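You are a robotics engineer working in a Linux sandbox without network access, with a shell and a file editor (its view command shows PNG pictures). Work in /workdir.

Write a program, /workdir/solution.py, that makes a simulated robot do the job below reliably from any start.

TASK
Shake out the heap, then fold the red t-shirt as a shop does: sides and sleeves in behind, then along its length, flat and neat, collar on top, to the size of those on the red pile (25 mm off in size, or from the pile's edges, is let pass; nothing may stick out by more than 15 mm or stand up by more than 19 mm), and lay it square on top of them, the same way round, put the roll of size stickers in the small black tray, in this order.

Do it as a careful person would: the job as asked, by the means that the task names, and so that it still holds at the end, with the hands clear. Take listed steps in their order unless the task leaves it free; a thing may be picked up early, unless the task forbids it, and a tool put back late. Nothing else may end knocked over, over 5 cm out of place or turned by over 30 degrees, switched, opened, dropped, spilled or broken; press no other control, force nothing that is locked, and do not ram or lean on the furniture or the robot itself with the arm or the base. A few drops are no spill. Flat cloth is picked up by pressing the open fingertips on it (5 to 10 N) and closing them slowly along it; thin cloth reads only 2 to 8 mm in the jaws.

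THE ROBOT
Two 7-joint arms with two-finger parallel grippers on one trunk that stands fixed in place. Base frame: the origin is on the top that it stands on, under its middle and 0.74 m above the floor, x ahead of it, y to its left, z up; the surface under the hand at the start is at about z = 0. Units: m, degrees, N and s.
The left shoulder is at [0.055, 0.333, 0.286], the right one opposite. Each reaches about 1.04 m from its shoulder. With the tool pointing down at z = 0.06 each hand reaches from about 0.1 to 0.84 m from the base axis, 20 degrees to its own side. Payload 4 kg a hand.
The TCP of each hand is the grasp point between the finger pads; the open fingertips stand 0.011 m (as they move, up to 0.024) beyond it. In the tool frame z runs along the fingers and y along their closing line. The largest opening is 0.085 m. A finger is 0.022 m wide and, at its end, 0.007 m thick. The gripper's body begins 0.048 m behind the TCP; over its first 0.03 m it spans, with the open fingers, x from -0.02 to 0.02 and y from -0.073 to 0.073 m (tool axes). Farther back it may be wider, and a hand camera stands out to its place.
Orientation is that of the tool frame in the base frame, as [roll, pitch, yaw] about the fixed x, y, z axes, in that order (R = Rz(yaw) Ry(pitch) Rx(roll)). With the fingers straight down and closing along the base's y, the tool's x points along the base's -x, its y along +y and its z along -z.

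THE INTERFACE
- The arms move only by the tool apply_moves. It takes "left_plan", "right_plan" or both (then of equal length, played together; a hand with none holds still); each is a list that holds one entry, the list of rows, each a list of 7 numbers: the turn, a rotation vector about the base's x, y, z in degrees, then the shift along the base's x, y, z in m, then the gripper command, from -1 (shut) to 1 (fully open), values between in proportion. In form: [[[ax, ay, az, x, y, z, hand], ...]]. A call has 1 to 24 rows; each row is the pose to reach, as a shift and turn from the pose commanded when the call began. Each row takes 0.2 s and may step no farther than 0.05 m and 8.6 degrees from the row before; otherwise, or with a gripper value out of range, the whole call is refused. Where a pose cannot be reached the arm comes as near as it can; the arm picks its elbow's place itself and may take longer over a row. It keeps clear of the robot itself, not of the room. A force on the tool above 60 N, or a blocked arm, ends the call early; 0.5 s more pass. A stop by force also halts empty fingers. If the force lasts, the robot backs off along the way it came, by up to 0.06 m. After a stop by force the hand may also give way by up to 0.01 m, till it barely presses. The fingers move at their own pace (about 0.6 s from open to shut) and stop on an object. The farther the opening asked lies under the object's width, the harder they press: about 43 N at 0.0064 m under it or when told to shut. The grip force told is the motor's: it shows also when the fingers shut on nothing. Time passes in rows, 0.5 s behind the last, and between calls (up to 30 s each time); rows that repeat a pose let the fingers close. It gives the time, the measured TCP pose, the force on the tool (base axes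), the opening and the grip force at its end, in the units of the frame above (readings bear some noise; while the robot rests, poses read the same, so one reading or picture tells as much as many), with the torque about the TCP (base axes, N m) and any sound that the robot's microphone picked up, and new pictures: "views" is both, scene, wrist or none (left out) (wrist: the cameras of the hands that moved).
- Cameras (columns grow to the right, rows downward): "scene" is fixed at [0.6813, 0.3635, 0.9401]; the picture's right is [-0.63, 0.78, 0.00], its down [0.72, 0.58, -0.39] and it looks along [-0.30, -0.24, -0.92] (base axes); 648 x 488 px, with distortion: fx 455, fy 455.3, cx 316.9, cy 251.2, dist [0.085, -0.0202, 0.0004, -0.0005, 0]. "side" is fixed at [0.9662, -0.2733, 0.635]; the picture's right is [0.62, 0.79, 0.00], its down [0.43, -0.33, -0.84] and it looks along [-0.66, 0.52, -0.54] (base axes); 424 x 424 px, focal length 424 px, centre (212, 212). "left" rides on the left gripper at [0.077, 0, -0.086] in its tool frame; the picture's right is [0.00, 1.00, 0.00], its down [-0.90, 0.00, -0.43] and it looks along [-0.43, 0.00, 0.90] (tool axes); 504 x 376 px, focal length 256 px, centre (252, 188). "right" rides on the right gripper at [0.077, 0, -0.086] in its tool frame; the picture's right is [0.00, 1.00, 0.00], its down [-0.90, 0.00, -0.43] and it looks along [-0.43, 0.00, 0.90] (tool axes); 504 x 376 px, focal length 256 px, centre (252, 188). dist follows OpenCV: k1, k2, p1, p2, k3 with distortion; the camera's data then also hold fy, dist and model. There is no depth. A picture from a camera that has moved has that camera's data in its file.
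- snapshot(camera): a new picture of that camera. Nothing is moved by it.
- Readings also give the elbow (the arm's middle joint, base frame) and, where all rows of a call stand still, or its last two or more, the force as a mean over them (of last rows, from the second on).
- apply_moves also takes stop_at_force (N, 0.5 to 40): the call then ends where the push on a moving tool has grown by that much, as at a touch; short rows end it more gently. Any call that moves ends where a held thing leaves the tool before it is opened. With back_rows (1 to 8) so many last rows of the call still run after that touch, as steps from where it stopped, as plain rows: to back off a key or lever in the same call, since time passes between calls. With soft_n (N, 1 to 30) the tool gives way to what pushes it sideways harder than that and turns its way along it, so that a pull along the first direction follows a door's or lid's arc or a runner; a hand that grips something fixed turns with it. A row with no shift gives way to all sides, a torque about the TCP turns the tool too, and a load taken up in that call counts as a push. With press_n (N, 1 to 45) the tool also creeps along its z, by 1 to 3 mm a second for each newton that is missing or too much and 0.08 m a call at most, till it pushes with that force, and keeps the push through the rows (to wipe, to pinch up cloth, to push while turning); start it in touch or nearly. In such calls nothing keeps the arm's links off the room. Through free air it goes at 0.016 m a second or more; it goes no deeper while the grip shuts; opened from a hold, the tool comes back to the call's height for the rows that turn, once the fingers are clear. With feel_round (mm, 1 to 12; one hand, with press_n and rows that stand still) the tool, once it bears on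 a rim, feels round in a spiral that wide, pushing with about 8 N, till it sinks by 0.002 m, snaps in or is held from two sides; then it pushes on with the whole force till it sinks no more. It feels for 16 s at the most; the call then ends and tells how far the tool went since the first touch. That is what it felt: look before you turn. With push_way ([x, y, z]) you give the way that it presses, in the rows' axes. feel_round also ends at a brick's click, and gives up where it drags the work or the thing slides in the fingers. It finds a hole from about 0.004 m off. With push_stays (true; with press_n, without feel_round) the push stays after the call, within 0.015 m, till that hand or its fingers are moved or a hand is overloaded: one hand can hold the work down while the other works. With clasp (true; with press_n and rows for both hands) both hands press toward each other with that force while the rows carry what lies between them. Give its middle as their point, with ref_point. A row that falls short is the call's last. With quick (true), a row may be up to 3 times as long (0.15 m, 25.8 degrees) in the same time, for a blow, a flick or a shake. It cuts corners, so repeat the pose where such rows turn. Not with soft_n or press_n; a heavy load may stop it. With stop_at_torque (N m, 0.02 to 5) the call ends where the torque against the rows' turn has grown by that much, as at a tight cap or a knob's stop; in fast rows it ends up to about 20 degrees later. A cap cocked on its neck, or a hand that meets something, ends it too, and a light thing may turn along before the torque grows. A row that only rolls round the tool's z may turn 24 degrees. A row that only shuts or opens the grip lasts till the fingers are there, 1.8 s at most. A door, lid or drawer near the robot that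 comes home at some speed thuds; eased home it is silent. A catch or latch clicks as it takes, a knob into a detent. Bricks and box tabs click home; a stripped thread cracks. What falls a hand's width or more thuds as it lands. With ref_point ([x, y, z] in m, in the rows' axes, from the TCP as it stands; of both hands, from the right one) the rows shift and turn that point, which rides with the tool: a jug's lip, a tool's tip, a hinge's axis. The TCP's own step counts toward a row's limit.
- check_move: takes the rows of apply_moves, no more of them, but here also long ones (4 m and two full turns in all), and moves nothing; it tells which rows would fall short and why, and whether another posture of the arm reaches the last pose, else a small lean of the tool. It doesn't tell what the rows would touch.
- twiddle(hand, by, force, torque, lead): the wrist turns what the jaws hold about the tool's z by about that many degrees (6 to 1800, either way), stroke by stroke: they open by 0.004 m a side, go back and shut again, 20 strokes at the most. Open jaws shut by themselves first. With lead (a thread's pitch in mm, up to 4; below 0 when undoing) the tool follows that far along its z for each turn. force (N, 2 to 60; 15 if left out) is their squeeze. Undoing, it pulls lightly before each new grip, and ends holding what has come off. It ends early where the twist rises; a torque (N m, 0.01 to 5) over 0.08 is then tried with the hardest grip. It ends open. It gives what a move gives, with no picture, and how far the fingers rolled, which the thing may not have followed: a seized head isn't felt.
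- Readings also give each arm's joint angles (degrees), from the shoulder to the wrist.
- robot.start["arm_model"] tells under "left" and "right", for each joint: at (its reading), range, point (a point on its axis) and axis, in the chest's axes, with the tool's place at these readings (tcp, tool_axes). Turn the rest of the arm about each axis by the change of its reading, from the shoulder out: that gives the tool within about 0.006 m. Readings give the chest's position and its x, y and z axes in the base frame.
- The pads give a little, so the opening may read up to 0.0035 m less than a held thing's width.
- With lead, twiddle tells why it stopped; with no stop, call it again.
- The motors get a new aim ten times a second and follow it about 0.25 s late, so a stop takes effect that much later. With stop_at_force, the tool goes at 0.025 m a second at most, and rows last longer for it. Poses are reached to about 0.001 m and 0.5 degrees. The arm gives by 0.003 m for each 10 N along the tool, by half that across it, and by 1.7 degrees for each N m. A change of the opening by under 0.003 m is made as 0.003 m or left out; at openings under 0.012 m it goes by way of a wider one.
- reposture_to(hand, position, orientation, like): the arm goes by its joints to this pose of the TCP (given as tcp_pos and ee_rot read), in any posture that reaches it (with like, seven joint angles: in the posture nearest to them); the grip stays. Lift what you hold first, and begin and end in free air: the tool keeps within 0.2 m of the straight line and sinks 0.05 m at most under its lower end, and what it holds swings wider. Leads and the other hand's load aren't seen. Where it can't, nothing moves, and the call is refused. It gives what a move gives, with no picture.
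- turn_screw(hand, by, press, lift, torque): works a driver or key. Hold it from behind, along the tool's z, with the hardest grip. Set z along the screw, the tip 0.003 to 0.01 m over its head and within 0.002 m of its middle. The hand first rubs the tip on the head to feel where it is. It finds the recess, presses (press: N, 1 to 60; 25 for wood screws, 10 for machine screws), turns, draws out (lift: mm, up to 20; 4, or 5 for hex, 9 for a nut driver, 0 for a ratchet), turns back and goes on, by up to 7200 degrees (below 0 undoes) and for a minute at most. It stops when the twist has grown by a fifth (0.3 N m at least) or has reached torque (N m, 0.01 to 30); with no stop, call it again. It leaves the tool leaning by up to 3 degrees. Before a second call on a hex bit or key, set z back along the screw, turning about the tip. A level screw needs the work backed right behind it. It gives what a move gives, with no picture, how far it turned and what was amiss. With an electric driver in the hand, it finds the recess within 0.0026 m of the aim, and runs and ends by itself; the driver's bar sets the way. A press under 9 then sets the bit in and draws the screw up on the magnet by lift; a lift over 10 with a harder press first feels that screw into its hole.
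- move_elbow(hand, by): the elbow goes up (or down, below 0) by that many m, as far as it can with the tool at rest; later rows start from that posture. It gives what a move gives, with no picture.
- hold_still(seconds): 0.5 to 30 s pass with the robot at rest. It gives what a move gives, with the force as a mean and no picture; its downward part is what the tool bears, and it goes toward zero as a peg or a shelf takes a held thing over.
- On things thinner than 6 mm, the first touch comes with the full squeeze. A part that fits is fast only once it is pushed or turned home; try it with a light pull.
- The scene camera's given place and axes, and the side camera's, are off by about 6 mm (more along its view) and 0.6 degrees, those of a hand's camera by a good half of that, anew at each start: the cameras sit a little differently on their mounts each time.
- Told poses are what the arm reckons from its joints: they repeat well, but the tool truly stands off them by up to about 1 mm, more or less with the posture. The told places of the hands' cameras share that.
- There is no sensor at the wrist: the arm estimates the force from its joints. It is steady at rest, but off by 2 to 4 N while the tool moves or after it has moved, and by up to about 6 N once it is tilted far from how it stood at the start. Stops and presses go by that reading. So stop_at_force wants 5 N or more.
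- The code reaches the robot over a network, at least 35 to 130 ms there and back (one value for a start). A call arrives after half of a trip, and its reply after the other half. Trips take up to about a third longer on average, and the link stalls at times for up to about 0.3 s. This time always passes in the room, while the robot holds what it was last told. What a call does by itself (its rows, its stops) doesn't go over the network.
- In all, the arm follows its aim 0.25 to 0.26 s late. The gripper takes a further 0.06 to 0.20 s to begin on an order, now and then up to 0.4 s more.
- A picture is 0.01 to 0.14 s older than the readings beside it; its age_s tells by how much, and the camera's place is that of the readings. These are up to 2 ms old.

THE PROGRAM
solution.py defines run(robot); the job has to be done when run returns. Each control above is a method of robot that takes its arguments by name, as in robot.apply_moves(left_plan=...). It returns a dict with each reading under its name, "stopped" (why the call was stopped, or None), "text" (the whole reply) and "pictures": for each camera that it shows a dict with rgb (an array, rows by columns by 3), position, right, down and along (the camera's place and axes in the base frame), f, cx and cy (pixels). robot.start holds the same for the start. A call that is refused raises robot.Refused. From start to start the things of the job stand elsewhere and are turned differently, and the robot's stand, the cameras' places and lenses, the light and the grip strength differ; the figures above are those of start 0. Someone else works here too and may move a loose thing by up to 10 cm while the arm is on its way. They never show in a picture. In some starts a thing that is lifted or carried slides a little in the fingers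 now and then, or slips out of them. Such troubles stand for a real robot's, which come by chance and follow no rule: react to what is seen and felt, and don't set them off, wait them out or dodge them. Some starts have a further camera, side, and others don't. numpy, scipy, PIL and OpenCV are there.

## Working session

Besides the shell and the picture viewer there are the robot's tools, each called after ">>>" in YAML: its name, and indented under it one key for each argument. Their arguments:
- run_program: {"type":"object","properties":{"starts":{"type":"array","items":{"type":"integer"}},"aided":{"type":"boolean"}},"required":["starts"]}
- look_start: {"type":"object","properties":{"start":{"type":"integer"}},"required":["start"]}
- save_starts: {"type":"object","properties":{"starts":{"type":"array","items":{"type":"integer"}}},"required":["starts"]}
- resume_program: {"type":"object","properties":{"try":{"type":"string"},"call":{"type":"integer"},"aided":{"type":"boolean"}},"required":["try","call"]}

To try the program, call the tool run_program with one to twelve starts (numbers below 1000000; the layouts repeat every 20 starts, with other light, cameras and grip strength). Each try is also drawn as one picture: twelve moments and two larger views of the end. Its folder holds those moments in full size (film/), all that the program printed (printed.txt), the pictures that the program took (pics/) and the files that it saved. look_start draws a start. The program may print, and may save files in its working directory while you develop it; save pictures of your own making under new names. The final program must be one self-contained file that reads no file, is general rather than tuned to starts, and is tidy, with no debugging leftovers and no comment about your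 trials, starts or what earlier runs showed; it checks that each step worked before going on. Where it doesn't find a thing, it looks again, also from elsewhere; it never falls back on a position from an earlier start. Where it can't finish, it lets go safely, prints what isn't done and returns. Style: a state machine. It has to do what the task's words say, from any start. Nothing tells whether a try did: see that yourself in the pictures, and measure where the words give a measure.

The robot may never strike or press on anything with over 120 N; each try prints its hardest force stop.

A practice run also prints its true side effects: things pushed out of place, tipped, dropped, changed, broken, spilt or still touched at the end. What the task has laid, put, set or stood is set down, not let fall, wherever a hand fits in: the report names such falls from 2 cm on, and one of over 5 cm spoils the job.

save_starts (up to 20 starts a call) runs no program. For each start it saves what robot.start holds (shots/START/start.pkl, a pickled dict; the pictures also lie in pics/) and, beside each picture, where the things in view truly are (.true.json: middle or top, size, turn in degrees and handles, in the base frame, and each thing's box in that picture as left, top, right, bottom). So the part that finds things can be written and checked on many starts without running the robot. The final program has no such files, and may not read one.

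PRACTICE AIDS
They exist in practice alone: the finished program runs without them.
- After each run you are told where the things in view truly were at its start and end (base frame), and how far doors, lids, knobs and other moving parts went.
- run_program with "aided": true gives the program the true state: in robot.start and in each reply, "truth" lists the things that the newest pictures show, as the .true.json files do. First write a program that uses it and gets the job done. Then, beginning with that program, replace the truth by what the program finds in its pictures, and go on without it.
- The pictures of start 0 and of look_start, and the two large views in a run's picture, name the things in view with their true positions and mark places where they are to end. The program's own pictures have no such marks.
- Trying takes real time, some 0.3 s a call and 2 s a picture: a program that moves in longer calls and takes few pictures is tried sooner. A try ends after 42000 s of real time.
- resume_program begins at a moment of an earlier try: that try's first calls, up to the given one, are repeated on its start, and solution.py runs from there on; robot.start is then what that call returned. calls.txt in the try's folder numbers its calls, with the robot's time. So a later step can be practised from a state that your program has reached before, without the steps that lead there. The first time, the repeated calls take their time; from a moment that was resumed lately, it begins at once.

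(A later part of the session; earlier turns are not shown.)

```bash
cd /workdir; cat src/80_stack.py src/90_run.py src/dbg.py; cat build.sh
```

```text
    # ---- onto the pile

    def see_packet(self):
        """Measure the folded shirt on the table with the left camera, and the pile anew with the right one."""
        left, right = self.look(left=[self.lifted('left'), peer('left', self.packet.middle, 0.55, 180)],
                                right=[self.lifted('right'), peer('right', self.pile.middle, 0.585, -270)], hide_pile=False)
        pile = find_pile(right)
        log('pile again', pile and (self.pile.local(pile.middle), heading(pile.way) - heading(self.pile.way), pile.length, pile.width))
        if pile is not None and np.linalg.norm(pile.middle - self.pile.middle) > 0.006:
            self.pile = pile
        cloth = Cloth([self.without_pile(left)], self.bench(), 0.01)
        found = find_print(cloth.plan)
        if found is None:
            raise Trouble('the front of the folded shirt is not on top', 'start_over')
        packet = self.packet.fitted(cloth.mask, cloth.seen) or Box(found[0] - 0.075 * found[1], found[1], 0.35, 0.28).fitted(cloth.mask, cloth.seen)
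        if packet is None:
            raise Trouble('the outline of the folded shirt is not seen')
        log('packet', packet.middle, heading(packet.way), packet.length, packet.width, 'sun', packet.local(found[0]), heading(found[1]), 'stray', cloth.strays(packet), 'ink', cloth.ink())
        for axis in (0, 1): log('   edge', axis, *[packet.edge(cloth.mask, cloth.seen, axis, sign, span=0.9)[::3, 1] for sign in (-1, 1)])
        if max(abs(packet.length - self.pile.length), abs(packet.width - self.pile.width), cloth.strays(packet)) > 0.033:
            raise Trouble('the folded shirt is not neat or not of the right size', 'start_over')
        self.packet = packet
        return cloth

    def stack(self):
        """Lift the folded shirt by its sides near the collar, all layers together, and draw it onto the pile from the far side."""
        cloth = self.see_packet()
        packet, pile, half = self.packet, self.pile, self.packet.length / 2
        show(self.arms, 'folded')
        down = max(2 * packet.length - HEM[0] + VARIANT.get('behind', 0.034), 0.055) - half
        inward = {h: -SIDE[h] * normal(packet.way) for h in HANDS}
        edges = {h: packet.edge(cloth.mask, cloth.seen, 1, SIDE[h]) for h in HANDS}
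        edges = {h: packet.at(down, SIDE[h] * np.interp(down + np.linspace(0, 0.03, 4), *e.T).max()) for h, e in edges.items()}
        tilt = np.interp(edges['right'][1], [0.24, 0.32], [13, 6])   # far to the left, the right wrist would meet the left arm
        self.take_edges(edges, inward, VARIANT.get('bite', 0.039), tilt, 0.0055, {'left': 90, 'right': -270}, {'right': (0.0, 8.0)})
        held = {h: packet.local(self.arms.tip(h)[:2]) + [0, SIDE[h] * VARIANT.get('spread', 0.013)] for h in HANDS}
        states = {h: self.arms.state(h) for h in HANDS}
        down = np.mean([held[h][0] for h in HANDS])
        hang, turn = half - down, wrap(heading(pile.way) - heading(packet.way), 90)

        def station(middle, z, share):
            """The hands with the line between them at middle, turned by a share of the whole turn."""
            frame, ways = Box(middle, along(heading(packet.way) + share * turn), 0, 0), {}
            for hand in HANDS:
                p, lean = frame.at(held[hand][0] - down, held[hand][1]), states[hand][4:6]
                lean = np.linalg.norm(lean) * along(heading(lean) + share * turn)
                lean[0] = min(lean[0], np.degrees((p[0] - 0.235) / WRIST_TO_TIP) + 30 * (1 - share))
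                ways[hand] = to(above(p, z), min(states[hand][3] + share * turn, 280), lean=lean)
            return ways

        begin, end = packet.at(down, 0), pile.at(down - 0.003, 0.003)
        start, top = begin + hang * packet.way, PILE_TOP + hang + 0.035
        first = pile.at(half + VARIANT.get('beyond', 0.035), VARIANT.get('aside', 0.015))
        log('stack', held, turn, first, end)
        self.lift([station(begin + 0.04 * packet.way, 0.06, 0), station(start, hang + 0.02, 0)], 0.24)
        show(self.arms, 'peeled')
        self.carry_on([station(start, top, 0)] + [station(start + u * (first - start), top, u) for u in np.linspace(0.2, 1, 5)], 0.2)
        show(self.arms, 'over the pile')
        self.carry([station(first, top - 0.045, 1), station(end + 0.085 * pile.way, PILE_TOP + 0.075, 1),
                    station(end + 0.025 * pile.way, PILE_TOP + 0.028, 1), station(end, PILE_TOP + 0.016, 1)], 0.2)
        show(self.arms, 'on the pile')
        if self.arms.tip('right')[2] > PILE_TOP + 0.06:
            raise Trouble('the cloth has slipped from the fingers', 'start_over')
        self.let_go({h: SIDE[h] * normal(pile.way) for h in HANDS}, 0.04)
        show(self.arms, 'let go')
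        self.stacked = True
        return 'inspect'

    def inspect(self):
        """See that the shirt lies square on the pile, with its print showing."""
        self.move({h: self.lifted(h, 0.25) for h in HANDS}, FAST)
        self.stand_aside('left')
        view, = self.look(right=peer('right', self.pile.middle, 0.585, -270), hide_pile=False)
        show(self.arms, 'stacked')
        shirt, cloth = find_pile(view, PILE_TOP + 0.02), Cloth([view], GRID_X > 0.125, PILE_TOP + 0.02)
        log('result', shirt and (self.pile.local(shirt.middle), heading(shirt.way) - heading(self.pile.way), shirt.length, shirt.width), 'stray', cloth.strays(self.pile), 'ink', cloth.ink())
        if shirt is None or cloth.ink() < PRINT_AREA * 0.8 or cloth.strays(self.pile) > 0.035 or shirt.way @ self.pile.way < 0.99:
            raise Trouble('the shirt does not lie square on the pile', 'take_off')
        del self.undone['shirt']
        self.stand_aside('right')
        return 'return_tray'

    def take_off(self):
        """Take the shirt from the pile again."""
        place = self.pile.at(-0.04, 0.0)
        yaw, lean = stance('right', above(place, PILE_TOP), heading(self.pile.way) + 90)
        self.move({'right': to(above(place, 0.2), yaw, 0.05, lean)}, FAST)
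        self.pinch({'right': (place, yaw, lean)}, 0.05, PILE_TOP + 0.025, force=6)
        self.stacked = False
        return 'start_over'

    # ---- ending

    def give_up(self):
        """Lay down what is held, and put the tray back if its place is free."""
        if self.pile is None or self.basket is None or self.table_edge is None:
            return 'done'
        if self.keep_one_hold():
            self.lay_down(self.holder())
        if self.tray_home is None:
            return 'leave'
        view, = self.look(left=peer('left', self.tray_home.middle, 0.5, 180))
        covered = Cloth([view], self.bench()).mask & polygon(self.tray_home.corners(0.03))
        return 'leave' if covered.any() else 'return_tray'

    def leave(self):
        self.move({h: self.lifted(h, 0.25) for h in HANDS}, FAST)
        return 'done'

    def after(self, state, trouble):
        """The state to go on with when this one has not worked."""
        print(f'Setback in {state}: {trouble}.')
        log('TROUBLE', str(trouble))
        self.setbacks[state] += 1
        following = getattr(trouble, 'state', None) or state
        if state in WAY_OUT:
            return following if self.setbacks[state] < 4 else WAY_OUT[state]
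        if self.setbacks[state] % 3 == 0 and following not in AFRESH:
            following = 'start_over'
        late = self.arms.reply['clock'] > LAST_START and following in AFRESH
        if VARIANT.get('late', 1e9) < self.arms.reply['clock'] and following in AFRESH: late = True
        return 'give_up' if late or sum(self.setbacks.values()) > 20 else following


def run(robot):
    VARIANT.update(VARIANTS.get(round(robot.start['left_tcp_pos'][0], 4), DEFAULT))
    job, state = Job(robot), 'survey'
    state = restore(job) or state
    while state != 'done':
        log('==', state)
        remember(job, state)
        try:
            state = getattr(job, state)()
        except (Trouble, robot.Refused) as trouble:
            state = job.after(state, trouble)
    print('Not done: ' + '; '.join(job.undone.values()) + '.' if job.undone else 'Done.')


VARIANT = {}
DEFAULT = {'late': 260}


import time
LOG = open('log.txt', 'w')
T0 = time.time()
def log(*a):
    print(*[np.round(x, 3).tolist() if isinstance(x, np.ndarray) else (round(x, 3) if isinstance(x, float) else x) for x in a], file=LOG); LOG.flush()
def show(arms, tag=''):
    L = arms.reply
    log(tag, 't=%.1f real=%.0f' % (L['clock'], time.time() - T0), *[(h[0], np.round(arms.tip(h), 3).tolist(), L[h+'_force'], L[h+'_grip_width'], round(L[h+'_joint angles'][2])) for h in HANDS], L.get('stopped') or '')
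    for t in L.get('truth', []) or []:
        if t.get('name') == 'red t-shirt': log('    ', t['own_corners'], 'neck', t['neck'], 'top', t['top_z'], 'open', t['lies_open'])

_move = Arms.move
def _logged(self, ways, *a, **k):
    ok = _move(self, ways, *a, **k)
    odd = [l[:200] for l in self.reply['text'].split('\n') if l and ':' not in l[:24] and 'joints allow' not in l]
    if not ok or (odd and 'press_n' not in k): log('  ! move', ok, list(ways), 't=%.1f' % self.reply['clock'], self.reply['stopped'], odd[:3], *([] if ok else [self.reply[h + '_joint angles'] for h in ways]))
    return ok
Arms.move = _logged

import pickle, base64
RESUME = None
def remember(job, state):
    d = {k: (('box', vars(v)) if isinstance(v, Box) else v) for k, v in vars(job).items() if k not in ('robot', 'arms', 'move', 'seen')}
    with open('states.txt', 'a') as f:
        print(state, job.arms.reply['clock'], base64.b64encode(pickle.dumps((state, d, dict(job.arms.gap), dict(VARIANT)))).decode(), file=f)
def restore(job):
    if RESUME is None: return None
    state, d, gap, variant = pickle.loads(base64.b64decode(RESUME[0]))
    for k, v in d.items(): setattr(job, k, Box(**v[1]) if isinstance(v, tuple) and isinstance(v[0], str) and v[0] == 'box' else v)
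    job.arms.gap.update(gap); VARIANT.clear(); VARIANT.update(variant); VARIANT.update(RESUME[1])
    return state

def scan(job, spots, tag, yaw=None, floor=0.0):
    for shift in (-0.06, 0.0, 0.06):
        d = np.array([0, shift]) if yaw is None else np.array([shift, 0])
        job.move({h: [peer(h, p + d, 0.36 + floor, yaw or 180 * SIDE[h]), to()] for h, p in spots.items()}, FAST, views='wrist')
        log('scan', tag, *[(h, np.round(job.arms.reply['pictures'][h]['position'], 4).tolist()) for h in spots])
#!/bin/bash
cd /workdir
python - <<'PY' > tmp/variants.py
import pickle,json
V=json.load(open('/workdir/variants.json'))
print('\nVARIANTS =',{round(pickle.load(open(f'/workdir/shots/{n}/start.pkl','rb'))['left_tcp_pos'][0],4):v for n,v in V.items()})
PY
cat src/10_motion.py src/dbg.py src/[2-9]*.py tmp/variants.py > solution.py
```

```bash
cd /workdir; cat src/50_job.py src/55_small.py
```

```text
# ---------------------------------------------------------------- the job

FAST = 0.5
LAST_START = 640        # after so many seconds the shirt is not begun anew
AFRESH = ('start_over', 'gather', 'shake', 'take_off')
WAY_OUT = {'survey': 'done', 'find_things': 'done', 'clear_roll': 'leave', 'clear_tray': 'give_up', 'return_tray': 'leave',
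           'stow_roll': 'leave', 'check_roll': 'leave', 'give_up': 'leave', 'leave': 'done'}   # when a state fails for good
JOBS = {'shirt': 'the shirt does not lie folded on the pile', 'roll': 'the roll of stickers is not in the tray'}
CUFF_GRIP = 0.016       # how far from its tip a cuff is held
ROLL_GRIP = 0.009       # how high the fingertips stand when they take the roll
SHOULDER_GRIP = 0.05   # how far down from the collar's peaks a shoulder is held
KNUCKLE = 0.03          # how far a finger's pad has to stay from the pile
APART = {'left': np.array([-10.0, 0.0]), 'right': np.array([14.0, 0.0])}   # leans that keep the wrists apart
ARCH = ((-0.7, 0.35), (0.0, 0.7), (0.65, 0.45), (1.0, 0.0))   # a flap's way over its fold line, in flap lengths


class Trouble(Exception):
    """A step did not work. It names the state to go on with, unless the same one is to be tried again."""

    def __init__(self, what, state=None):
        super().__init__(what)
        self.state = state


def peer(hand, spot, height, yaw):
    """The waypoint that aims a hand's camera at a spot, from as nearly above it as the arm reaches."""
    outward = unit(np.asarray(spot)[:2] - SHOULDER[hand][:2])
    for back in np.arange(0.0, 0.5, 0.01):
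        lean = -12 * along(yaw) + np.degrees(np.arctan2(back, height)) * outward
        p = above(np.asarray(spot)[:2] - back * outward, height) + tool_rotation(yaw, lean).apply([-0.077, 0, 0.086 + TIP])
        if reaches(hand, p, lean[None])[0]:
            return to(p, yaw, WIDE, lean)
    return to(above(spot, height - 0.12), yaw, WIDE)


def stance(hand, p, closing, usual=None, wanted=(0.0, 0.0), tilt=0.0):
    """Yaw and lean at p that close the fingers as nearly along this heading as the reach allows.

    Both fingertips are level, unless the tool is to tilt that way.
    """
    usual = 160 * SIDE[hand] if usual is None else usual
    options = []
    for twist in range(-90, 91, 5):
        yaw = wrap(closing - 90, usual, 180) + twist
        for less in np.arange(0, tilt + 1, 3):
            tilted = (tilt - less) * along(closing + twist)
            lean = least_lean(hand, p, tilted + along(yaw) * (along(yaw) @ wanted), along(yaw))
            if lean is not None and 45 <= yaw * SIDE[hand] <= 285 and abs(wrist_roll(hand, p, yaw, lean)) < 166:
                aside = lean - tilted
                cost = abs(twist) + 2 * less + 0.9 * np.linalg.norm(aside - wanted) + 3 * max(0, np.linalg.norm(aside) - 28)
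                options.append((cost, yaw, lean))
    if not options:
        raise Trouble('a place is out of reach')
    return min(options, key=lambda option: option[0])[1:]


class Job:
    """The state machine: each state is a method that gives the name of the next."""

    def __init__(self, robot):
        self.robot, self.arms = robot, Arms(robot)
        self.move = self.arms.move
        self.pile = self.basket = self.table_edge = self.tray_home = None
        self.roll = self.tray = None   # where they were last seen or left
        self.frame = None           # where the flat shirt lies: the middle of its collar and the way to its hem
        self.packet = None          # where the folded shirt lies
        self.corner = None          # where a corner lies that the shirt is to be lifted by, and the way it points
        self.hand_over = False      # whether the next corner that is left in the left hand goes to the right one
        self.hem = None             # where the hem is to be drawn back to
        self.shoulder_yaw = None
        self.stacked = False
        self.setbacks = Counter()
        self.undone = dict(JOBS)

    # ---- looking

    def views(self, hands, hide_pile=True):
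        """The newest pictures of these hands, blind to the other arm and to the pile."""
        views = []
        for hand in hands:
            view = View(self.arms.reply['pictures'][hand], self.arms.width(hand))
            other = HANDS[hand == 'left']
            p, turn = self.arms.tcp(other)
            wrist = p + turn.apply([0, 0, -0.31])
            view.hide(p + turn.apply([[0, 0, 0], [0, 0.04, -0.07], [0, -0.04, -0.07], [0.07, 0, -0.1]]), 0.045)
            view.hide([p + turn.apply([0, 0, -0.1]), wrist], 0.06)
            view.hide(np.linspace(wrist, self.arms.reply[other + '_elbow'], 5), 0.06)
            views.append(self.without_pile(view) if hide_pile else view)
        return views

    def without_pile(self, view):
        view.hide([above(c, z) for c in self.pile.corners(0.008) for z in (0, PILE_TOP)])
        return view

    def look(self, hide_pile=True, **ways):
        """Move hands to where they see well, and take their pictures."""
        ways = {h: (w if isinstance(w, list) else [w]) + [to()] for h, w in ways.items()}
        self.move(ways, FAST, views='wrist')
        if any(h not in (self.arms.reply.get('pictures') or {}) for h in ways):
            self.move({h: to() for h in ways}, views='wrist')
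        views = self.views(list(ways), hide_pile)
        for hand in ways:
            self.arms.keep_elbow_up(hand)
        return views

    def bench(self):
        """The part of the table where the shirt may lie."""
        return (GRID_X > 0.125) & (GRID_X < self.table_edge - 0.004) & (GRID_Y < self.basket[1] + 0.01)

    def pile_side(self):
        return self.pile.corners()[:, 1].max()

    # ---- handling cloth

    def holds(self, hand):
        return self.arms.gap[hand] == 0 and 0.0012 < self.arms.width(hand) < 0.016

    def holder(self):
        return next((hand for hand in HANDS if self.holds(hand)), None)

    def pinch(self, grips, gap, z=0.003, anchors=None, force=7):
        """Press the open fingertips on the cloth and shut them along it. grips: hand -> (place, yaw, lean).

        With an anchor way, the finger on that side stays where it is and the other comes to it.
        """
        short = 0.013 * (gap / WIDE) ** 2
        self.move({h: to(above(p, z + 0.045), yaw, gap, lean) for h, (p, yaw, lean) in grips.items()}, FAST)
        tips = {h: above(p, z + 0.004) + short * tool_rotation(yaw, lean).apply([0, 0, 1]) for h, (p, yaw, lean) in grips.items()}
        self.move({h: to(tips[h], lean=grips[h][2]) for h in grips}, 0.15)
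        ways = {}
        for hand, (_, yaw, lean) in grips.items():
            closing, state = tool_rotation(yaw, lean).apply([0, 1, 0])[:2], self.arms.state(hand)
            drift = (unit(closing) @ anchors[hand]) * gap / 2 if anchors else 0.0
            shut = state[:3] + above(drift * closing, 0) - short * above(np.radians(lean), 0)
            ways[hand] = [to(rows=3), to(shut, gap=0.0, lean=state[4:6], rows=5), to()]
        self.move(ways, press_n=force)
        show(self.arms, 'pinched')

    def take_edges(self, edges, inward, depth, tilt, least, usual=None, leans=None, outside=0.016):
        """Scoop up all layers at these points of an edge, and try again where the jaws hold less than least.

        The tool tilts so that the outer finger runs on the table and pushes the edge up against the inner one.
        """
        empty = list(edges)
        for deeper, steeper in ((0.0, 0), (0.008, 5), (0.016, 2)):
            gap = depth + deeper + outside
            z = max(0.006, gap / 2 * np.sin(np.radians(tilt + steeper)) + 0.001)
            places = {h: edges[h] + (depth + deeper - gap / 2) * inward[h] for h in empty}
            grips = {h: (p, *stance(h, above(p, z), heading(inward[h]), (usual or {}).get(h), (leans or {}).get(h, (0.0, 0.0)),
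                                    tilt + steeper)) for h, p in places.items()}
            log('edge grips', *[(h, np.round(p, 3).tolist(), round(y), np.round(l).tolist()) for h, (p, y, l) in grips.items()], gap)
            self.move({h: to(above(p, np.clip(self.arms.tip(h)[2], 0.07, 0.14)), yaw, gap, lean - inward[h] * (lean @ inward[h]))
                       for h, (p, yaw, lean) in grips.items()}, FAST)
            self.pinch(grips, gap, z, inward)
            empty = [h for h in empty if self.arms.width(h) < least or not self.holds(h)]
            if not empty:
                return
            self.let_go({h: -inward[h] for h in empty}, depth + deeper)
        self.let_go({h: -inward[h] for h in edges if h not in empty})
        raise Trouble('the edge of the cloth cannot be pinched')

    def carry(self, stations, speed, **options):
        """Move the cloth with both hands. False if it has slipped or the move was stopped."""
        self.move({h: [station[h] for station in stations] for h in HANDS}, speed, **options)
        stopped = self.arms.reply['stopped'] and 'stop_at_force' not in options
        return not stopped and all(self.holds(h) for h in HANDS)

    def carry_on(self, stations, speed, **options):
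        if not self.carry(stations, speed, **options):
            raise Trouble('the cloth has slipped from the fingers', 'start_over')

    def lift(self, stations, speed, keeper=None, state=None):
        """Take the cloth up. If it slips, lay it back where it was and let go, with all hands but the keeper."""
        homes = {h: self.arms.state(h) for h in HANDS}
        if self.carry(stations, speed):
            return
        if keeper and not self.holds(keeper):
            raise Trouble('the cloth has slipped from the fingers', 'start_over')
        self.move({h: [to(s[:3] + [0, 0, up], s[3], lean=s[4:6]) for up in (0.05, 0.008)] for h, s in homes.items() if self.holds(h)})
        self.let_go([h for h in HANDS if h != keeper])
        raise Trouble('the cloth has slipped from the fingers', state)

    def let_go(self, hands, gap=0.025, rise=0.07):
        """Open the fingers a little and lift them off. Given a way for each hand, only the finger on that side moves."""
        ways = {}
        for hand in hands:
            state = self.arms.state(hand)
            way = above(hands[hand], 0) if isinstance(hands, dict) else np.zeros(3)
            ways[hand] = [to(state[:3] + share * gap * way + [0, 0, up], gap=gap, lean=state[4:6], rows=2)
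                          for share, up in ((0.5, 0.0), (0.5, 0.0), (0.65, 0.02), (0.65, rise))]
        self.move(ways)

    def lifted(self, hand, z=0.2):
        return to(above(self.arms.tip(hand), max(z, self.arms.tip(hand)[2])))

    # ---- the table and the things on it

    def survey(self):
        for hand in ('right', 'left'):
            self.arms.unwind(hand, np.array([0.42, 0.3 * SIDE[hand], 0.40, 180 * SIDE[hand], 0, 0]))
        return 'find_things'

    def find_things(self):
        for x, y in ((0.5, 0.32), (0.42, 0.24), (0.58, 0.44)):
            left, right = self.look(left=peer('left', [x, y], 0.62, 180), right=peer('right', [x, y - 0.64], 0.62, -180), hide_pile=False)
            tray, pile = find_tray(left), find_print(right.plan(PILE_TOP))
            if tray is None or pile is None:
                continue
            left, right = self.look(left=peer('left', tray.middle + [0.02, 0.08], 0.56, 270),
                                    right=peer('right', pile[0] - 0.075 * pile[1], 0.585, -270), hide_pile=False)
            tray, self.pile, self.table_edge = find_tray(left), find_pile(right), find_table_edge(left)
            self.basket = None if tray is None else find_basket(left, tray)
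            if all(thing is not None for thing in (tray, self.pile, self.basket, self.table_edge)):
                log('found', tray.middle, self.pile.middle, heading(self.pile.way), self.pile.length, self.pile.width, self.basket, self.table_edge)
                self.roll, self.tray = np.array([self.table_edge - 0.12, self.basket[1] - 0.17]), tray.middle
                return 'clear_roll'
        raise Trouble('the pile, the tray or the basket is not found')

    def seek(self, finder, near):
        """Find a small thing with the left camera: from over where it was, then from round about."""
        for shift, height in (((0, 0), 0.33), ((-0.05, -0.08), 0.5), ((0, 0.12), 0.5), ((-0.1, -0.3), 0.55)):
            view, = self.look(left=peer('left', np.asarray(near) + shift - [0.03, 0], height, 180))
            found = finder(view)
            if found is not None:
                return found
        return None

    def approach(self, finder, near):
        """Find a small thing and look at it from close by until two looks agree."""
        for _ in range(4):
            found = self.seek(finder, near)
            if found is None:
                break
            last, near = near, getattr(found, 'middle', found)
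            if np.linalg.norm(near - last) < 0.04:
                return found
        raise Trouble('the roll or the tray is not found')

    def carry_roll(self, goal, floor=0.0, rim=0.0):
        """Take the roll by its sides and set it down at goal, on a floor behind a rim of these heights."""
        self.roll = self.approach(find_roll, self.roll)
        far = max((self.roll, goal), key=lambda p: np.linalg.norm(p - SHOULDER['left'][:2]))
        yaw, lean = stance('left', above(far, ROLL_GRIP), heading(far - SHOULDER['left'][:2]) + 90, 180)
        slant = 0.009 * np.radians(lean)

        def at(p, z, **more):
            return to(above(p + slant, ROLL_GRIP + z), lean=lean, **more)

        view, = self.look(left=at(self.roll, 0.075, yaw=yaw, gap=WIDE))
        roll = find_roll(view)
        if roll is None or np.linalg.norm(roll - self.roll) > 0.015:
            raise Trouble('the roll has moved')
        self.move({'left': [at(roll, 0.0), to(gap=ROLL_SIZE - 0.004, rows=4), to(rows=2)]}, 0.15)
        show(self.arms, 'roll')
        log('roll grip', self.arms.reply['left_gripper_force'])
        held = self.arms.reply['left_gripper_force'] > 8
        if held:
            distance = np.linalg.norm(roll - goal)
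            way = [at(roll, 0.009), at(goal + 0.13 * unit(roll - goal), 0.009)] if distance > 0.15 else []
            way += [at(goal + min(distance, 0.125) * unit(roll - goal), rim + 0.01), at(goal, rim + 0.01), at(goal, floor + 0.009)]
            held = self.move({'left': way}, 0.2)
            self.roll = self.arms.tip('left')[:2] - slant
        if held:
            self.move({'left': at(goal, floor - 0.0005, rows=2)}, 0.1)
        self.let_go(['left'], gap=ROLL_SIZE + 0.014, rise=0.08)
        if not held:
            raise Trouble('the roll was not carried')

    def carry_tray(self, goal, way=None):
        """Take the tray by its right wall and set it down at goal, passing in front of the basket."""
        tray = self.approach(find_tray, self.tray)
        self.tray, wall = tray.middle, along(wrap(heading(tray.way), -75, 90))
        turn = 0.0 if way is None else wrap(heading(way) - heading(tray.way), 0, 90)
        reach = TRAY_SIZE / 2 - 0.002
        begin, end = tray.middle + reach * wall, goal + reach * along(heading(wall) + turn)
        yaw = heading(wall) + 270
        leans = [least_lean('left', above(p, 0.01), way=normal(wall)) for p in (begin, end)]
        lean = max([np.zeros(2)] + [v for v in leans if v is not None], key=np.linalg.norm)
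        self.move({'left': to(above(begin, 0.11), yaw, 0.034, lean)}, FAST)
        self.move({'left': [to(above(begin, 0.011), lean=lean), to(gap=0.0, rows=3), to(rows=2)]}, 0.15)
        show(self.arms, 'tray')
        held = self.holds('left')
        if held:
            self.tray_home = self.tray_home or tray
            self.undone['tray'] = 'the tray is not back in its place'
            corner = np.array([max(begin[0], end[0]), min(begin[1], end[1])])
            held = self.move({'left': [to(above(begin, 0.018), lean=lean), to(above(corner, 0.018), lean=lean),
                                       to(above(end, 0.018), yaw + turn, lean=lean), to(above(end, 0.011), lean=lean, rows=2)]}, 0.2)
            self.tray = self.arms.tip('left')[:2] - reach * wall
        self.let_go(['left'])
        if not held:
            raise Trouble('the tray was not carried')

    def clear_roll(self):
        """Set the roll aside, beside the basket, to make room for the shirt."""
        self.carry_roll(np.array([self.table_edge - 0.05, self.basket[1] + 0.04]))
        return 'clear_tray'

    def clear_tray(self):
        self.carry_tray(np.array([self.table_edge - 0.172, self.basket[1] + 0.095]))
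        return 'gather'

    def return_tray(self):
        self.carry_tray(self.tray_home.middle, self.tray_home.way)
        self.tray = self.approach(find_tray, self.tray).middle
        log('tray back', self.tray - self.tray_home.middle)
        if np.linalg.norm(self.tray - self.tray_home.middle) > 0.025:
            raise Trouble('the tray does not stand where it stood')
        self.undone.pop('tray', None)
        return 'stow_roll' if self.stacked else 'leave'

    def stow_roll(self):
        self.carry_roll(self.tray, 0.004, TRAY_TOP)
        return 'check_roll'

    def check_roll(self):
        self.roll = self.approach(find_roll, self.roll)
        view, = self.views(['left'])
        tray = find_tray(view) or self.approach(find_tray, self.tray)
        self.tray = tray.middle
        log('roll in tray', tray.local(self.roll))
        if np.abs(tray.local(self.roll)).max() > (TRAY_SIZE - ROLL_SIZE) / 2:
            raise Trouble('the roll is not in the tray', 'stow_roll')
        del self.undone['roll']
        return 'leave'
```

```bash
cd /workdir; cat src/60_shake.py src/70_fold.py
```

```text
    # ---- from the heap to a spread shirt

    def middle_y(self):
        return (self.pile_side() + self.basket[1]) / 2

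    def overview(self, centre, spread=0.26, skew=0.0, z=0.40):
        """Both cameras look in toward a place from either side of it."""
        return self.look(**{h: [self.lifted(h), to([centre[0] + SIDE[h] * skew, centre[1] + SIDE[h] * spread, z], 270 * SIDE[h], WIDE)]
                            for h in HANDS})

    def stand_aside(self, hand):
        place = [0.36, self.basket[1] + 0.05 if hand == 'left' else self.pile.middle[1], 0.38]
        if np.linalg.norm(self.arms.tip(hand) - place) > 0.02:
            self.move({hand: [self.lifted(hand), to(place, 230 * SIDE[hand], WIDE)]}, FAST)

    def take_tip(self, hand, tip, outward, usual=None):
        """Look at a corner of the cloth from close by, then pinch it."""
        yaw, lean = stance(hand, above(tip, 0.005), heading(outward) + 90, usual)
        view, = self.look(**{hand: to(above(tip, 0.13), yaw, WIDE, lean)})
        cloth = Cloth([view], self.bench(), 0.006)
        again = cloth.tip(outward, tip, 0.06)
        if again is None or np.linalg.norm(again - tip) > 0.045:
            raise Trouble('the cloth has moved')
        log('tip', tip, again, cloth.inward(again), yaw, lean)
        for depth in (0.018, 0.026):
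            self.pinch({hand: (again + depth * cloth.inward(again), yaw, lean)}, 0.05, z=0.008)
            if self.holds(hand):
                return
            self.let_go([hand])
        raise Trouble('the corner of the cloth cannot be pinched')

    def gather(self):
        """Take the corner that was laid ready, or else the bit that stands out most from the heap."""
        cloth = Cloth(self.overview([self.table_edge - 0.3, self.middle_y() - 0.1]), self.bench(), 0.02)
        if area(cloth.mask) < 0.01:
            cloth = Cloth(self.overview([self.table_edge - 0.2, self.middle_y() + 0.05], z=0.46), self.bench(), 0.02)
        if area(cloth.mask) < 0.005:
            raise Trouble('the shirt is not found')
        corner, self.corner = self.corner, None
        tip, outward = (cloth.tip(corner[1], corner[0], 0.13), corner[1]) if corner else self.outermost(cloth)
        if tip is None:
            raise Trouble('no corner of the shirt is in reach')
        self.stand_aside('left')
        self.move({'right': to(above(tip, 0.3), -180)}, FAST)
        self.take_tip('right', tip, outward)
        return 'shake'

    def outermost(self, cloth):
        """The bit in reach that stands out most from the heap, and the way it points."""
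        if area(cloth.mask) < 0.08:
            middle = GRID[cloth.mask].mean(0)
            cloth = Cloth(self.overview(middle, 0.19, 0.12, 0.35) + self.overview(middle, 0.19, -0.12, 0.35), self.bench(), 0.008)
        tips = [p for p in cloth.lobes() if reaches('right', above(p, 0.005), np.outer([-15, 0, 25], unit(p - SHOULDER['right'][:2]))).any()]
        log('lobes', [np.round(t, 3).tolist() for t in tips[:4]])
        if 'lobe' in VARIANT: tips = tips[min(len(tips) - 1, VARIANT.pop('lobe')):]
        return (tips[0], unit(tips[0] - GRID[cloth.mask].mean(0))) if tips else (None, None)

    def shake(self):
        """Let the shirt hang from one hand, shake it, draw it off so that its lowest corner trails, and take that with the other."""
        hand = self.holder()
        if hand is None:
            return 'gather'
        other = HANDS[hand == 'left']
        self.stand_aside(other)
        y, draw = (min(self.middle_y() + 0.08, 0.3), -0.6) if hand == 'right' else (self.middle_y() - 0.22, 0.56)
        top, end = np.array([0.47, y, 0.88]), np.array([0.40, y + draw, 0.33])
        for way, speed in (([self.lifted(hand, 0.25), to(top, 140 * SIDE[hand])], 0.4),
                           ([to(top - [0, 0, 0.08]), to(top)] * 3 + [to(rows=2)], 0.7),
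                           ([to(top + [0, 0.02 * SIDE[hand], -0.14]), to(end, 100 * SIDE[hand])], 0.3)):
            self.move({hand: way}, speed)
            if not self.holds(hand):
                raise Trouble('the cloth has slipped from the fingers', 'start_over')
        outward = unit((top - end)[:2])
        view, = self.look(**{other: peer(other, top[:2] - 0.02 * outward, 0.5, 180 * SIDE[other])})
        show(self.arms, 'trailing')
        tip = Cloth([view], self.bench(), 0.006).tip(outward)
        if tip is None:
            raise Trouble('no corner trails on the table')
        tangled = np.linalg.norm(above(tip, 0) - end) < 0.53
        if tangled:
            self.move({hand: to(above(tip - 0.2 * outward, 0.06))})
            self.let_go([hand], gap=0.04)
            self.stand_aside(hand)
        self.take_tip(other, tip, outward, 110 * SIDE[other])
        if tangled:
            raise Trouble('the shirt did not hang from a corner')
        return 'spread'

    def spread(self):
        """Stretch the shirt between the two corners, shake it out and draw it onto the table."""
        x, y, span = self.table_edge - 0.02, self.pile_side() - 0.12, 0.745

        def station(x, z, aside=0.0, slack=0.0):
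            return {'left': to([x, y + aside + span - slack, z], 110), 'right': to([x, y + aside, z], -110)}

        self.carry_on([station(0.5, 0.35, 0.08, 0.16), station(x - 0.1, 0.6, 0.04, 0.08)], 0.4)
        self.carry_on([station(x - 0.1, 0.6)], 0.1, stop_at_force=7)
        show(self.arms, 'stretched')
        y, span = self.arms.tip('right')[1], self.arms.tip('left')[1] - self.arms.tip('right')[1]
        self.carry_on([station(x - 0.06, 0.52), station(x - 0.1, 0.62)] * 2 + [station(x + 0.05, 0.56)], 0.6)
        near = max(0.24, self.table_edge - 0.52)
        self.carry_on([station(x + 0.05, 0.42), station(near, 0.15),
                       {'left': to([near, y + span, 0.04]), 'right': to([near, y + 0.01, 0.06])}], 0.3)
        show(self.arms, 'laid')
        drawn = np.array([0.15, 0.055, 0.0])   # the shirt comes to lie this much nearer than its held corners
        self.frame = frame_through([CUFF_TOP, (HEM[0], -HEM[1])], [self.arms.tip(h) - drawn for h in ('right', 'left')])
        self.let_go(['right'], gap=0.04)
        return 'take_shoulder'

    def take_shoulder(self):
        """Find the collar, and pinch the shoulder where the first side is to be folded."""
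        view, = self.look(right=[to(above(self.arms.tip('right'), 0.3), -150), peer('right', self.frame.at(0.12, -0.16), 0.5, -180)])
        show(self.arms, 'diagonal')
        cloth = Cloth([view], self.bench())
        shape = np.vstack([trace(NECK[:3], 1), trace(NECK + [SEAM, CUFF_TOP, CUFF_LOW, ARMPIT, (0.4, HEM[1])], -1)])
        frame, miss = cloth.fit(shape, self.frame, 0.12, 20)
        log('diagonal fit', frame.middle, heading(frame.way), miss, cloth.shows_print())
        if miss > 0.0085:
            raise Trouble('the shirt does not lie spread between a cuff and its hem', 'start_over')
        if not cloth.shows_print() or VARIANT.pop('other', 0):
            self.corner = frame.at(CUFF_TOP[0], -CUFF_TOP[1]), -unit(normal(frame.way) + 0.3 * frame.way)
            self.let_go(['left'])
            raise Trouble('the shirt was lifted by its other sleeve', 'gather')
        mark = (SHOULDER_GRIP, -self.half_width() - 0.018)
        yaw, lean = stance('right', above(frame.at(*mark), 0.003), heading(frame.way) + 90, -150)
        view, = self.look(right=to(above(frame.at(*mark), 0.16), yaw, WIDE, lean))
        collar = np.vstack([trace(NECK[:2], 1), trace(NECK + [SEAM, CUFF_TOP], -1)])
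        frame, miss = Cloth([view], self.bench()).fit(collar, frame, 0.02, 6)
        log('shoulder', frame.at(*mark), miss, yaw, lean)
        if miss > 0.009:
            raise Trouble('the shirt has moved')
        self.pinch({'right': (frame.at(*mark), yaw, lean)}, 0.035)
        if not self.holds('right'):
            self.let_go(['right'])
            raise Trouble('the shoulder cannot be pinched')
        self.shoulder_yaw = yaw - heading(frame.way) + 90
        return 'turn_over'

    def half_width(self):
        return self.pile.width / 2 - VARIANT.get('narrow', 0.005)

    def keep_one_hold(self):
        """Let go and stand aside with all hands but one that holds the shirt. Gives that one."""
        keeper = self.holder()
        for hand in HANDS:
            if hand != keeper:
                self.let_go([hand], rise=0.03)
                self.stand_aside(hand)
        return keeper

    def lay_down(self, hand):
        """Lay the shirt in a heap, with the corner that is held drawn out from it."""
        top = np.array([self.table_edge - 0.28, min(self.middle_y() + 0.06, 0.3), 0.86])
        self.corner = top[:2] - [0.0, 0.22], np.array([0.0, -1.0])
        self.move({hand: [self.lifted(hand, 0.25), to(top, 140 * SIDE[hand]), to(rows=4)]}, 0.35)
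        self.move({hand: [to(above(top, 0.27)), to(above(self.corner[0], 0.014))]}, 0.3)
        self.let_go([hand], gap=0.04)
        show(self.arms, 'heaped')

    def start_over(self):
        """Shake the shirt anew. The left hand should have its hem; in case it has not, every other time it hands its corner over."""
        if self.keep_one_hold() == 'left':
            if self.hand_over:
                self.lay_down('left')
            self.hand_over = not self.hand_over
        return 'shake'

    # ---- folding the sides in

    def near_line(self):
        """Where the side nearest to the robot is to be folded."""
        return float(np.clip(self.table_edge - 0.53, 0.225, 0.26))

    def turn_over(self):
        """Lift by shoulder and hem, so that the sleeve drops behind, and draw the shirt onto its front."""
        near, span = 0.37, 0.618
        side = self.pile.corners()[np.argsort(-self.pile.corners()[:, 1])[:2]]
        side = side[np.argsort(side[:, 0])]
        y = np.interp([self.near_line() + 0.06, self.near_line() + 0.24], side[:, 0], side[:, 1]).max()
        y += np.clip(self.basket[1] - y - HEM[0] - 0.028, 0.015, 0.05) + SHOULDER_GRIP

        def station(x, z, slack=0.0, ahead=0.0):
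            return {'left': to([x - ahead, y + span - slack / 2, z + 0.08], 90), 'right': to([x, y + slack / 2, z], self.shoulder_yaw)}

        right, left = self.arms.tip('right'), self.arms.tip('left')
        inward = 0.02 * unit(above(left - right, 0))
        self.lift([{'left': to(above(left - inward, 0.22)), 'right': to(above(right + inward, 0.2))},
                   station(self.table_edge - 0.15, 0.58, 0.03), station(self.table_edge - 0.1, 0.6)], 0.35, 'left', 'take_shoulder')
        show(self.arms, 'tent')
        if 'again' in VARIANT: self.move({VARIANT.pop('again'): to(gap=0.03, rows=3)}); raise Trouble('test', 'start_over')
        if VARIANT.get('stop') == 'tent': return 'done'
        far = self.table_edge + 0.04
        self.carry_on([station(far - 0.1, 0.53), station(far - 0.14, 0.6), station(far, 0.57)], 0.5)
        self.carry_on([station(far, self.table_edge - near - 0.02), station(near + 0.08, 0.05, ahead=0.02),
                       station(near + 0.03, 0.014, ahead=0.02), station(near, 0.008, ahead=0.02)], 0.24)
        show(self.arms, 'on its front')
        self.move({'left': [to([near + 0.02, y + span, 0.07]), to([near + VARIANT.get('corner', 0.04), y + span, 0.016])]}, 0.15)
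        self.let_go(['left'])
        self.frame = Box([near + self.half_width() - 0.01, y - SHOULDER_GRIP], [0, 1], 0, 0)
        return 'fold_near'

    def fold_near(self):
        """Take the hem where it is folded, let the near side hang straight, and lay the fold down taut."""
        frame, outward = self.frame, normal(self.frame.way)
        view, = self.look(left=[self.lifted('left'), peer('left', frame.at(0.6, -0.02), 0.52, 180)])
        cloth = Cloth([view], self.bench())
        end = Box(frame.at(HEM[0] - 0.1, 0.0), frame.way, 0.2, 2 * self.half_width())
        side, hem = end.edge(cloth.mask, cloth.seen, 1, 1, 0.08), end.edge(cloth.mask, cloth.seen, 0, 1, 0.06)
        show(self.arms, 'corner over')
        if min(len(side), len(hem)) < 8 or cloth.shows_print():
            raise Trouble('the shirt does not lie on its front', 'start_over')
        if VARIANT.get('stop') == 'near': return 'done'
        corner = end.at(np.median(hem[-8:, 1]) - VARIANT.get('fromhem', 0.022), np.median(side[-6:, 1]))
        log('hem fold', corner, side[::4, 1], hem[::4, 1], 'far', cloth.tip(frame.way - outward))
        self.take_edges({'left': corner}, {'left': -outward}, VARIANT.get('hemdepth', 0.04), VARIANT.get('hemtilt', 9), 0.003, {'left': 90})
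        near, (left, right) = self.near_line(), (self.arms.tip(h) for h in HANDS)
        span, hang = np.linalg.norm(left - right) + VARIANT.get('taut', 0.022), right[0] + 0.29

        def station(x, z):
            return {'left': to([x, right[1] + span, z], 90), 'right': to([x, right[1], z])}

        self.lift([station(right[0] + 0.08, 0.09), station(hang, 0.3)], 0.3, 'right')
        self.carry_on([station(hang - 0.01, 0.27), station(hang, 0.31)] * 2, 0.4)
        show(self.arms, 'hung')
        self.carry_on([station(near + 0.075, 0.05), station(near + 0.025, 0.014), station(near, 0.008)], 0.2)
        show(self.arms, 'laid again')
        self.let_go({h: outward for h in HANDS})
        show(self.arms, 'let go')
        self.frame = Box([near + self.half_width() - 0.01, frame.middle[1]], frame.way, 0, 0)
        return 'fold_far'

    def see_shirt(self, across=-0.08):
        """Look at the whole length of the shirt."""
        ways = {h: [self.lifted(h), to(above(self.frame.at(0.35 + 0.24 * SIDE[h], across), 0.42), 270 * SIDE[h], WIDE)] for h in HANDS}
        return Cloth(self.look(**ways), self.bench())

    def pull_sleeve_in(self, over):
        """Draw the far sleeve, which hangs over the table's edge by so much, onto the table."""
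        across = CUFF_TOP[1] - over - 0.025
        place = self.frame.at(np.interp(across, [SEAM[1], CUFF_TOP[1]], [SEAM[0], CUFF_TOP[0]]) + 0.04, -across)
        yaw, lean = stance('right', above(place, 0.003), heading(self.frame.way))
        self.move({'right': to(above(place, 0.2), yaw, 0.03, lean)}, FAST)
        self.pinch({'right': (place, yaw, lean)}, 0.03)
        pull = (over + 0.025) * normal(self.frame.way)
        self.move({'right': [to(above(place + 0.4 * pull, 0.03)), to(above(place + pull, 0.016))]}, 0.15)
        self.let_go(['right'])

    def take_far_side(self, cloth, way, cuff):
        """Look at the far corners of hem and cuff from close by and pinch them. Gives the tip of the cuff."""
        inward = normal(way)
        corner = cloth.tip(way - inward, self.frame.at(HEM[0], -HEM[1]), 0.07)
        tip = cloth.tip(-inward - 0.3 * way, cuff, 0.18)
        if corner is None or tip is None:
            raise Trouble('the far corners are not seen')
        aim = {'left': (corner - 0.02 * way, heading(inward), 90), 'right': (tip, heading(way), None)}
        aim = {h: (p, *stance(h, above(p, 0.003), closing, usual)) for h, (p, closing, usual) in aim.items()}
        left, right = (Cloth([view], self.bench()) for view in self.look(**{h: to(above(p, 0.15), yaw, WIDE, lean) for h, (p, yaw, lean) in aim.items()}))
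        side = Box(corner - 0.05 * way, way, 0.1, 0.0)
        edge, tip = side.edge(left.mask, left.seen, 1, -1, 0.03), right.tip(-inward - 0.3 * way, tip, 0.04)
        if tip is None or len(edge) < 8:
            raise Trouble('the far corners have moved')
        log('far grips', 'tip', tip, 'cuff', cuff, 'corner', corner, edge[::4, 1])
        self.take_edges({'left': side.at(0.032, -np.median(edge[-8:, 1]))}, {'left': inward}, VARIANT.get('fardepth', 0.032), VARIANT.get('fartilt', 10), 0.002, {'left': 90})
        for deeper in (0.0, 0.008):
            self.pinch({'right': (tip + 0.003 * way + (CUFF_GRIP + deeper) * inward, *aim['right'][1:])}, 0.03)
            if self.holds('right'):
                return tip
            self.let_go(['right'])
        self.let_go({'left': -inward})
        raise Trouble('the cuff cannot be pinched')

    def fold_far(self):
        """Fold the far side and its sleeve over onto the back, and smooth the cuff down."""
        cloth, half = self.see_shirt(), self.half_width()
        show(self.arms, 'near folded')
        shape = np.vstack([trace(NECK[:3], 1), trace(NECK + [SEAM, CUFF_TOP, CUFF_LOW, ARMPIT, HEM, (HEM[0], 0.0)], -1)])
        frame, miss = cloth.fit(shape, self.frame, 0.06, 10)
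        edge = Box(frame.at(0.36, 0), frame.way, 0.7, 2 * half).edge(cloth.mask, cloth.seen, 1, 1, 0.09)
        log('far fit', frame.middle, heading(frame.way), miss, 'near edge', edge[::3, 1])
        if miss > 0.012 or len(edge) < 10:
            raise Trouble('the shirt does not lie flat', 'start_over')
        slope, offset = np.polyfit(edge[:, 0] + 0.36, edge[:, 1], 1)
        strip = Box(frame.at(0, offset - half), along(heading(frame.way) + np.degrees(slope)), 0, 0)
        self.frame, inward = frame, normal(strip.way)
        cuff = frame.at(CUFF_TOP[0], -CUFF_TOP[1])
        over = cuff[0] - self.table_edge
        if over > 0.004:
            if cloth.tip(-inward)[0] > self.table_edge - 0.015:
                self.pull_sleeve_in(over)
                cloth = self.see_shirt()
            show(self.arms, 'pulled in')
        tip = self.take_far_side(cloth, strip.way, cuff)
        flat = {'left': self.arms.tip('left')[:2], 'right': (cuff if over > 0.004 else tip) + CUFF_GRIP * inward}
        stations = [{} for _ in ARCH]
        for hand, line, taken_up in (('left', half - VARIANT.get('taper', 0.013), 0.004), ('right', half, VARIANT.get('taken', 0.025))):
            down, across = strip.local(flat[hand])
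            flap = -line - across - taken_up
            for station, (share, up) in zip(stations, ARCH):
                station[hand] = to(above(strip.at(down, share * flap - line), 0.018 + up * flap))
        self.lift(stations, 0.2)
        show(self.arms, 'far over')
        cuff = self.arms.tip('right')[:2]
        self.let_go({h: inward for h in HANDS})
        if 'sweep' in VARIANT:
            first, last, low = VARIANT['sweep']
            self.move({'right': [to(above(cuff + on * inward, low + up), gap=0.016, rows=2)
                                 for on, up in ((first, 0.04), (first, 0.0), (last, 0.0), (last + 0.015, 0.05))]}, 0.15)
        show(self.arms, 'swept')
        self.frame = strip
        return 'fold_length'
```

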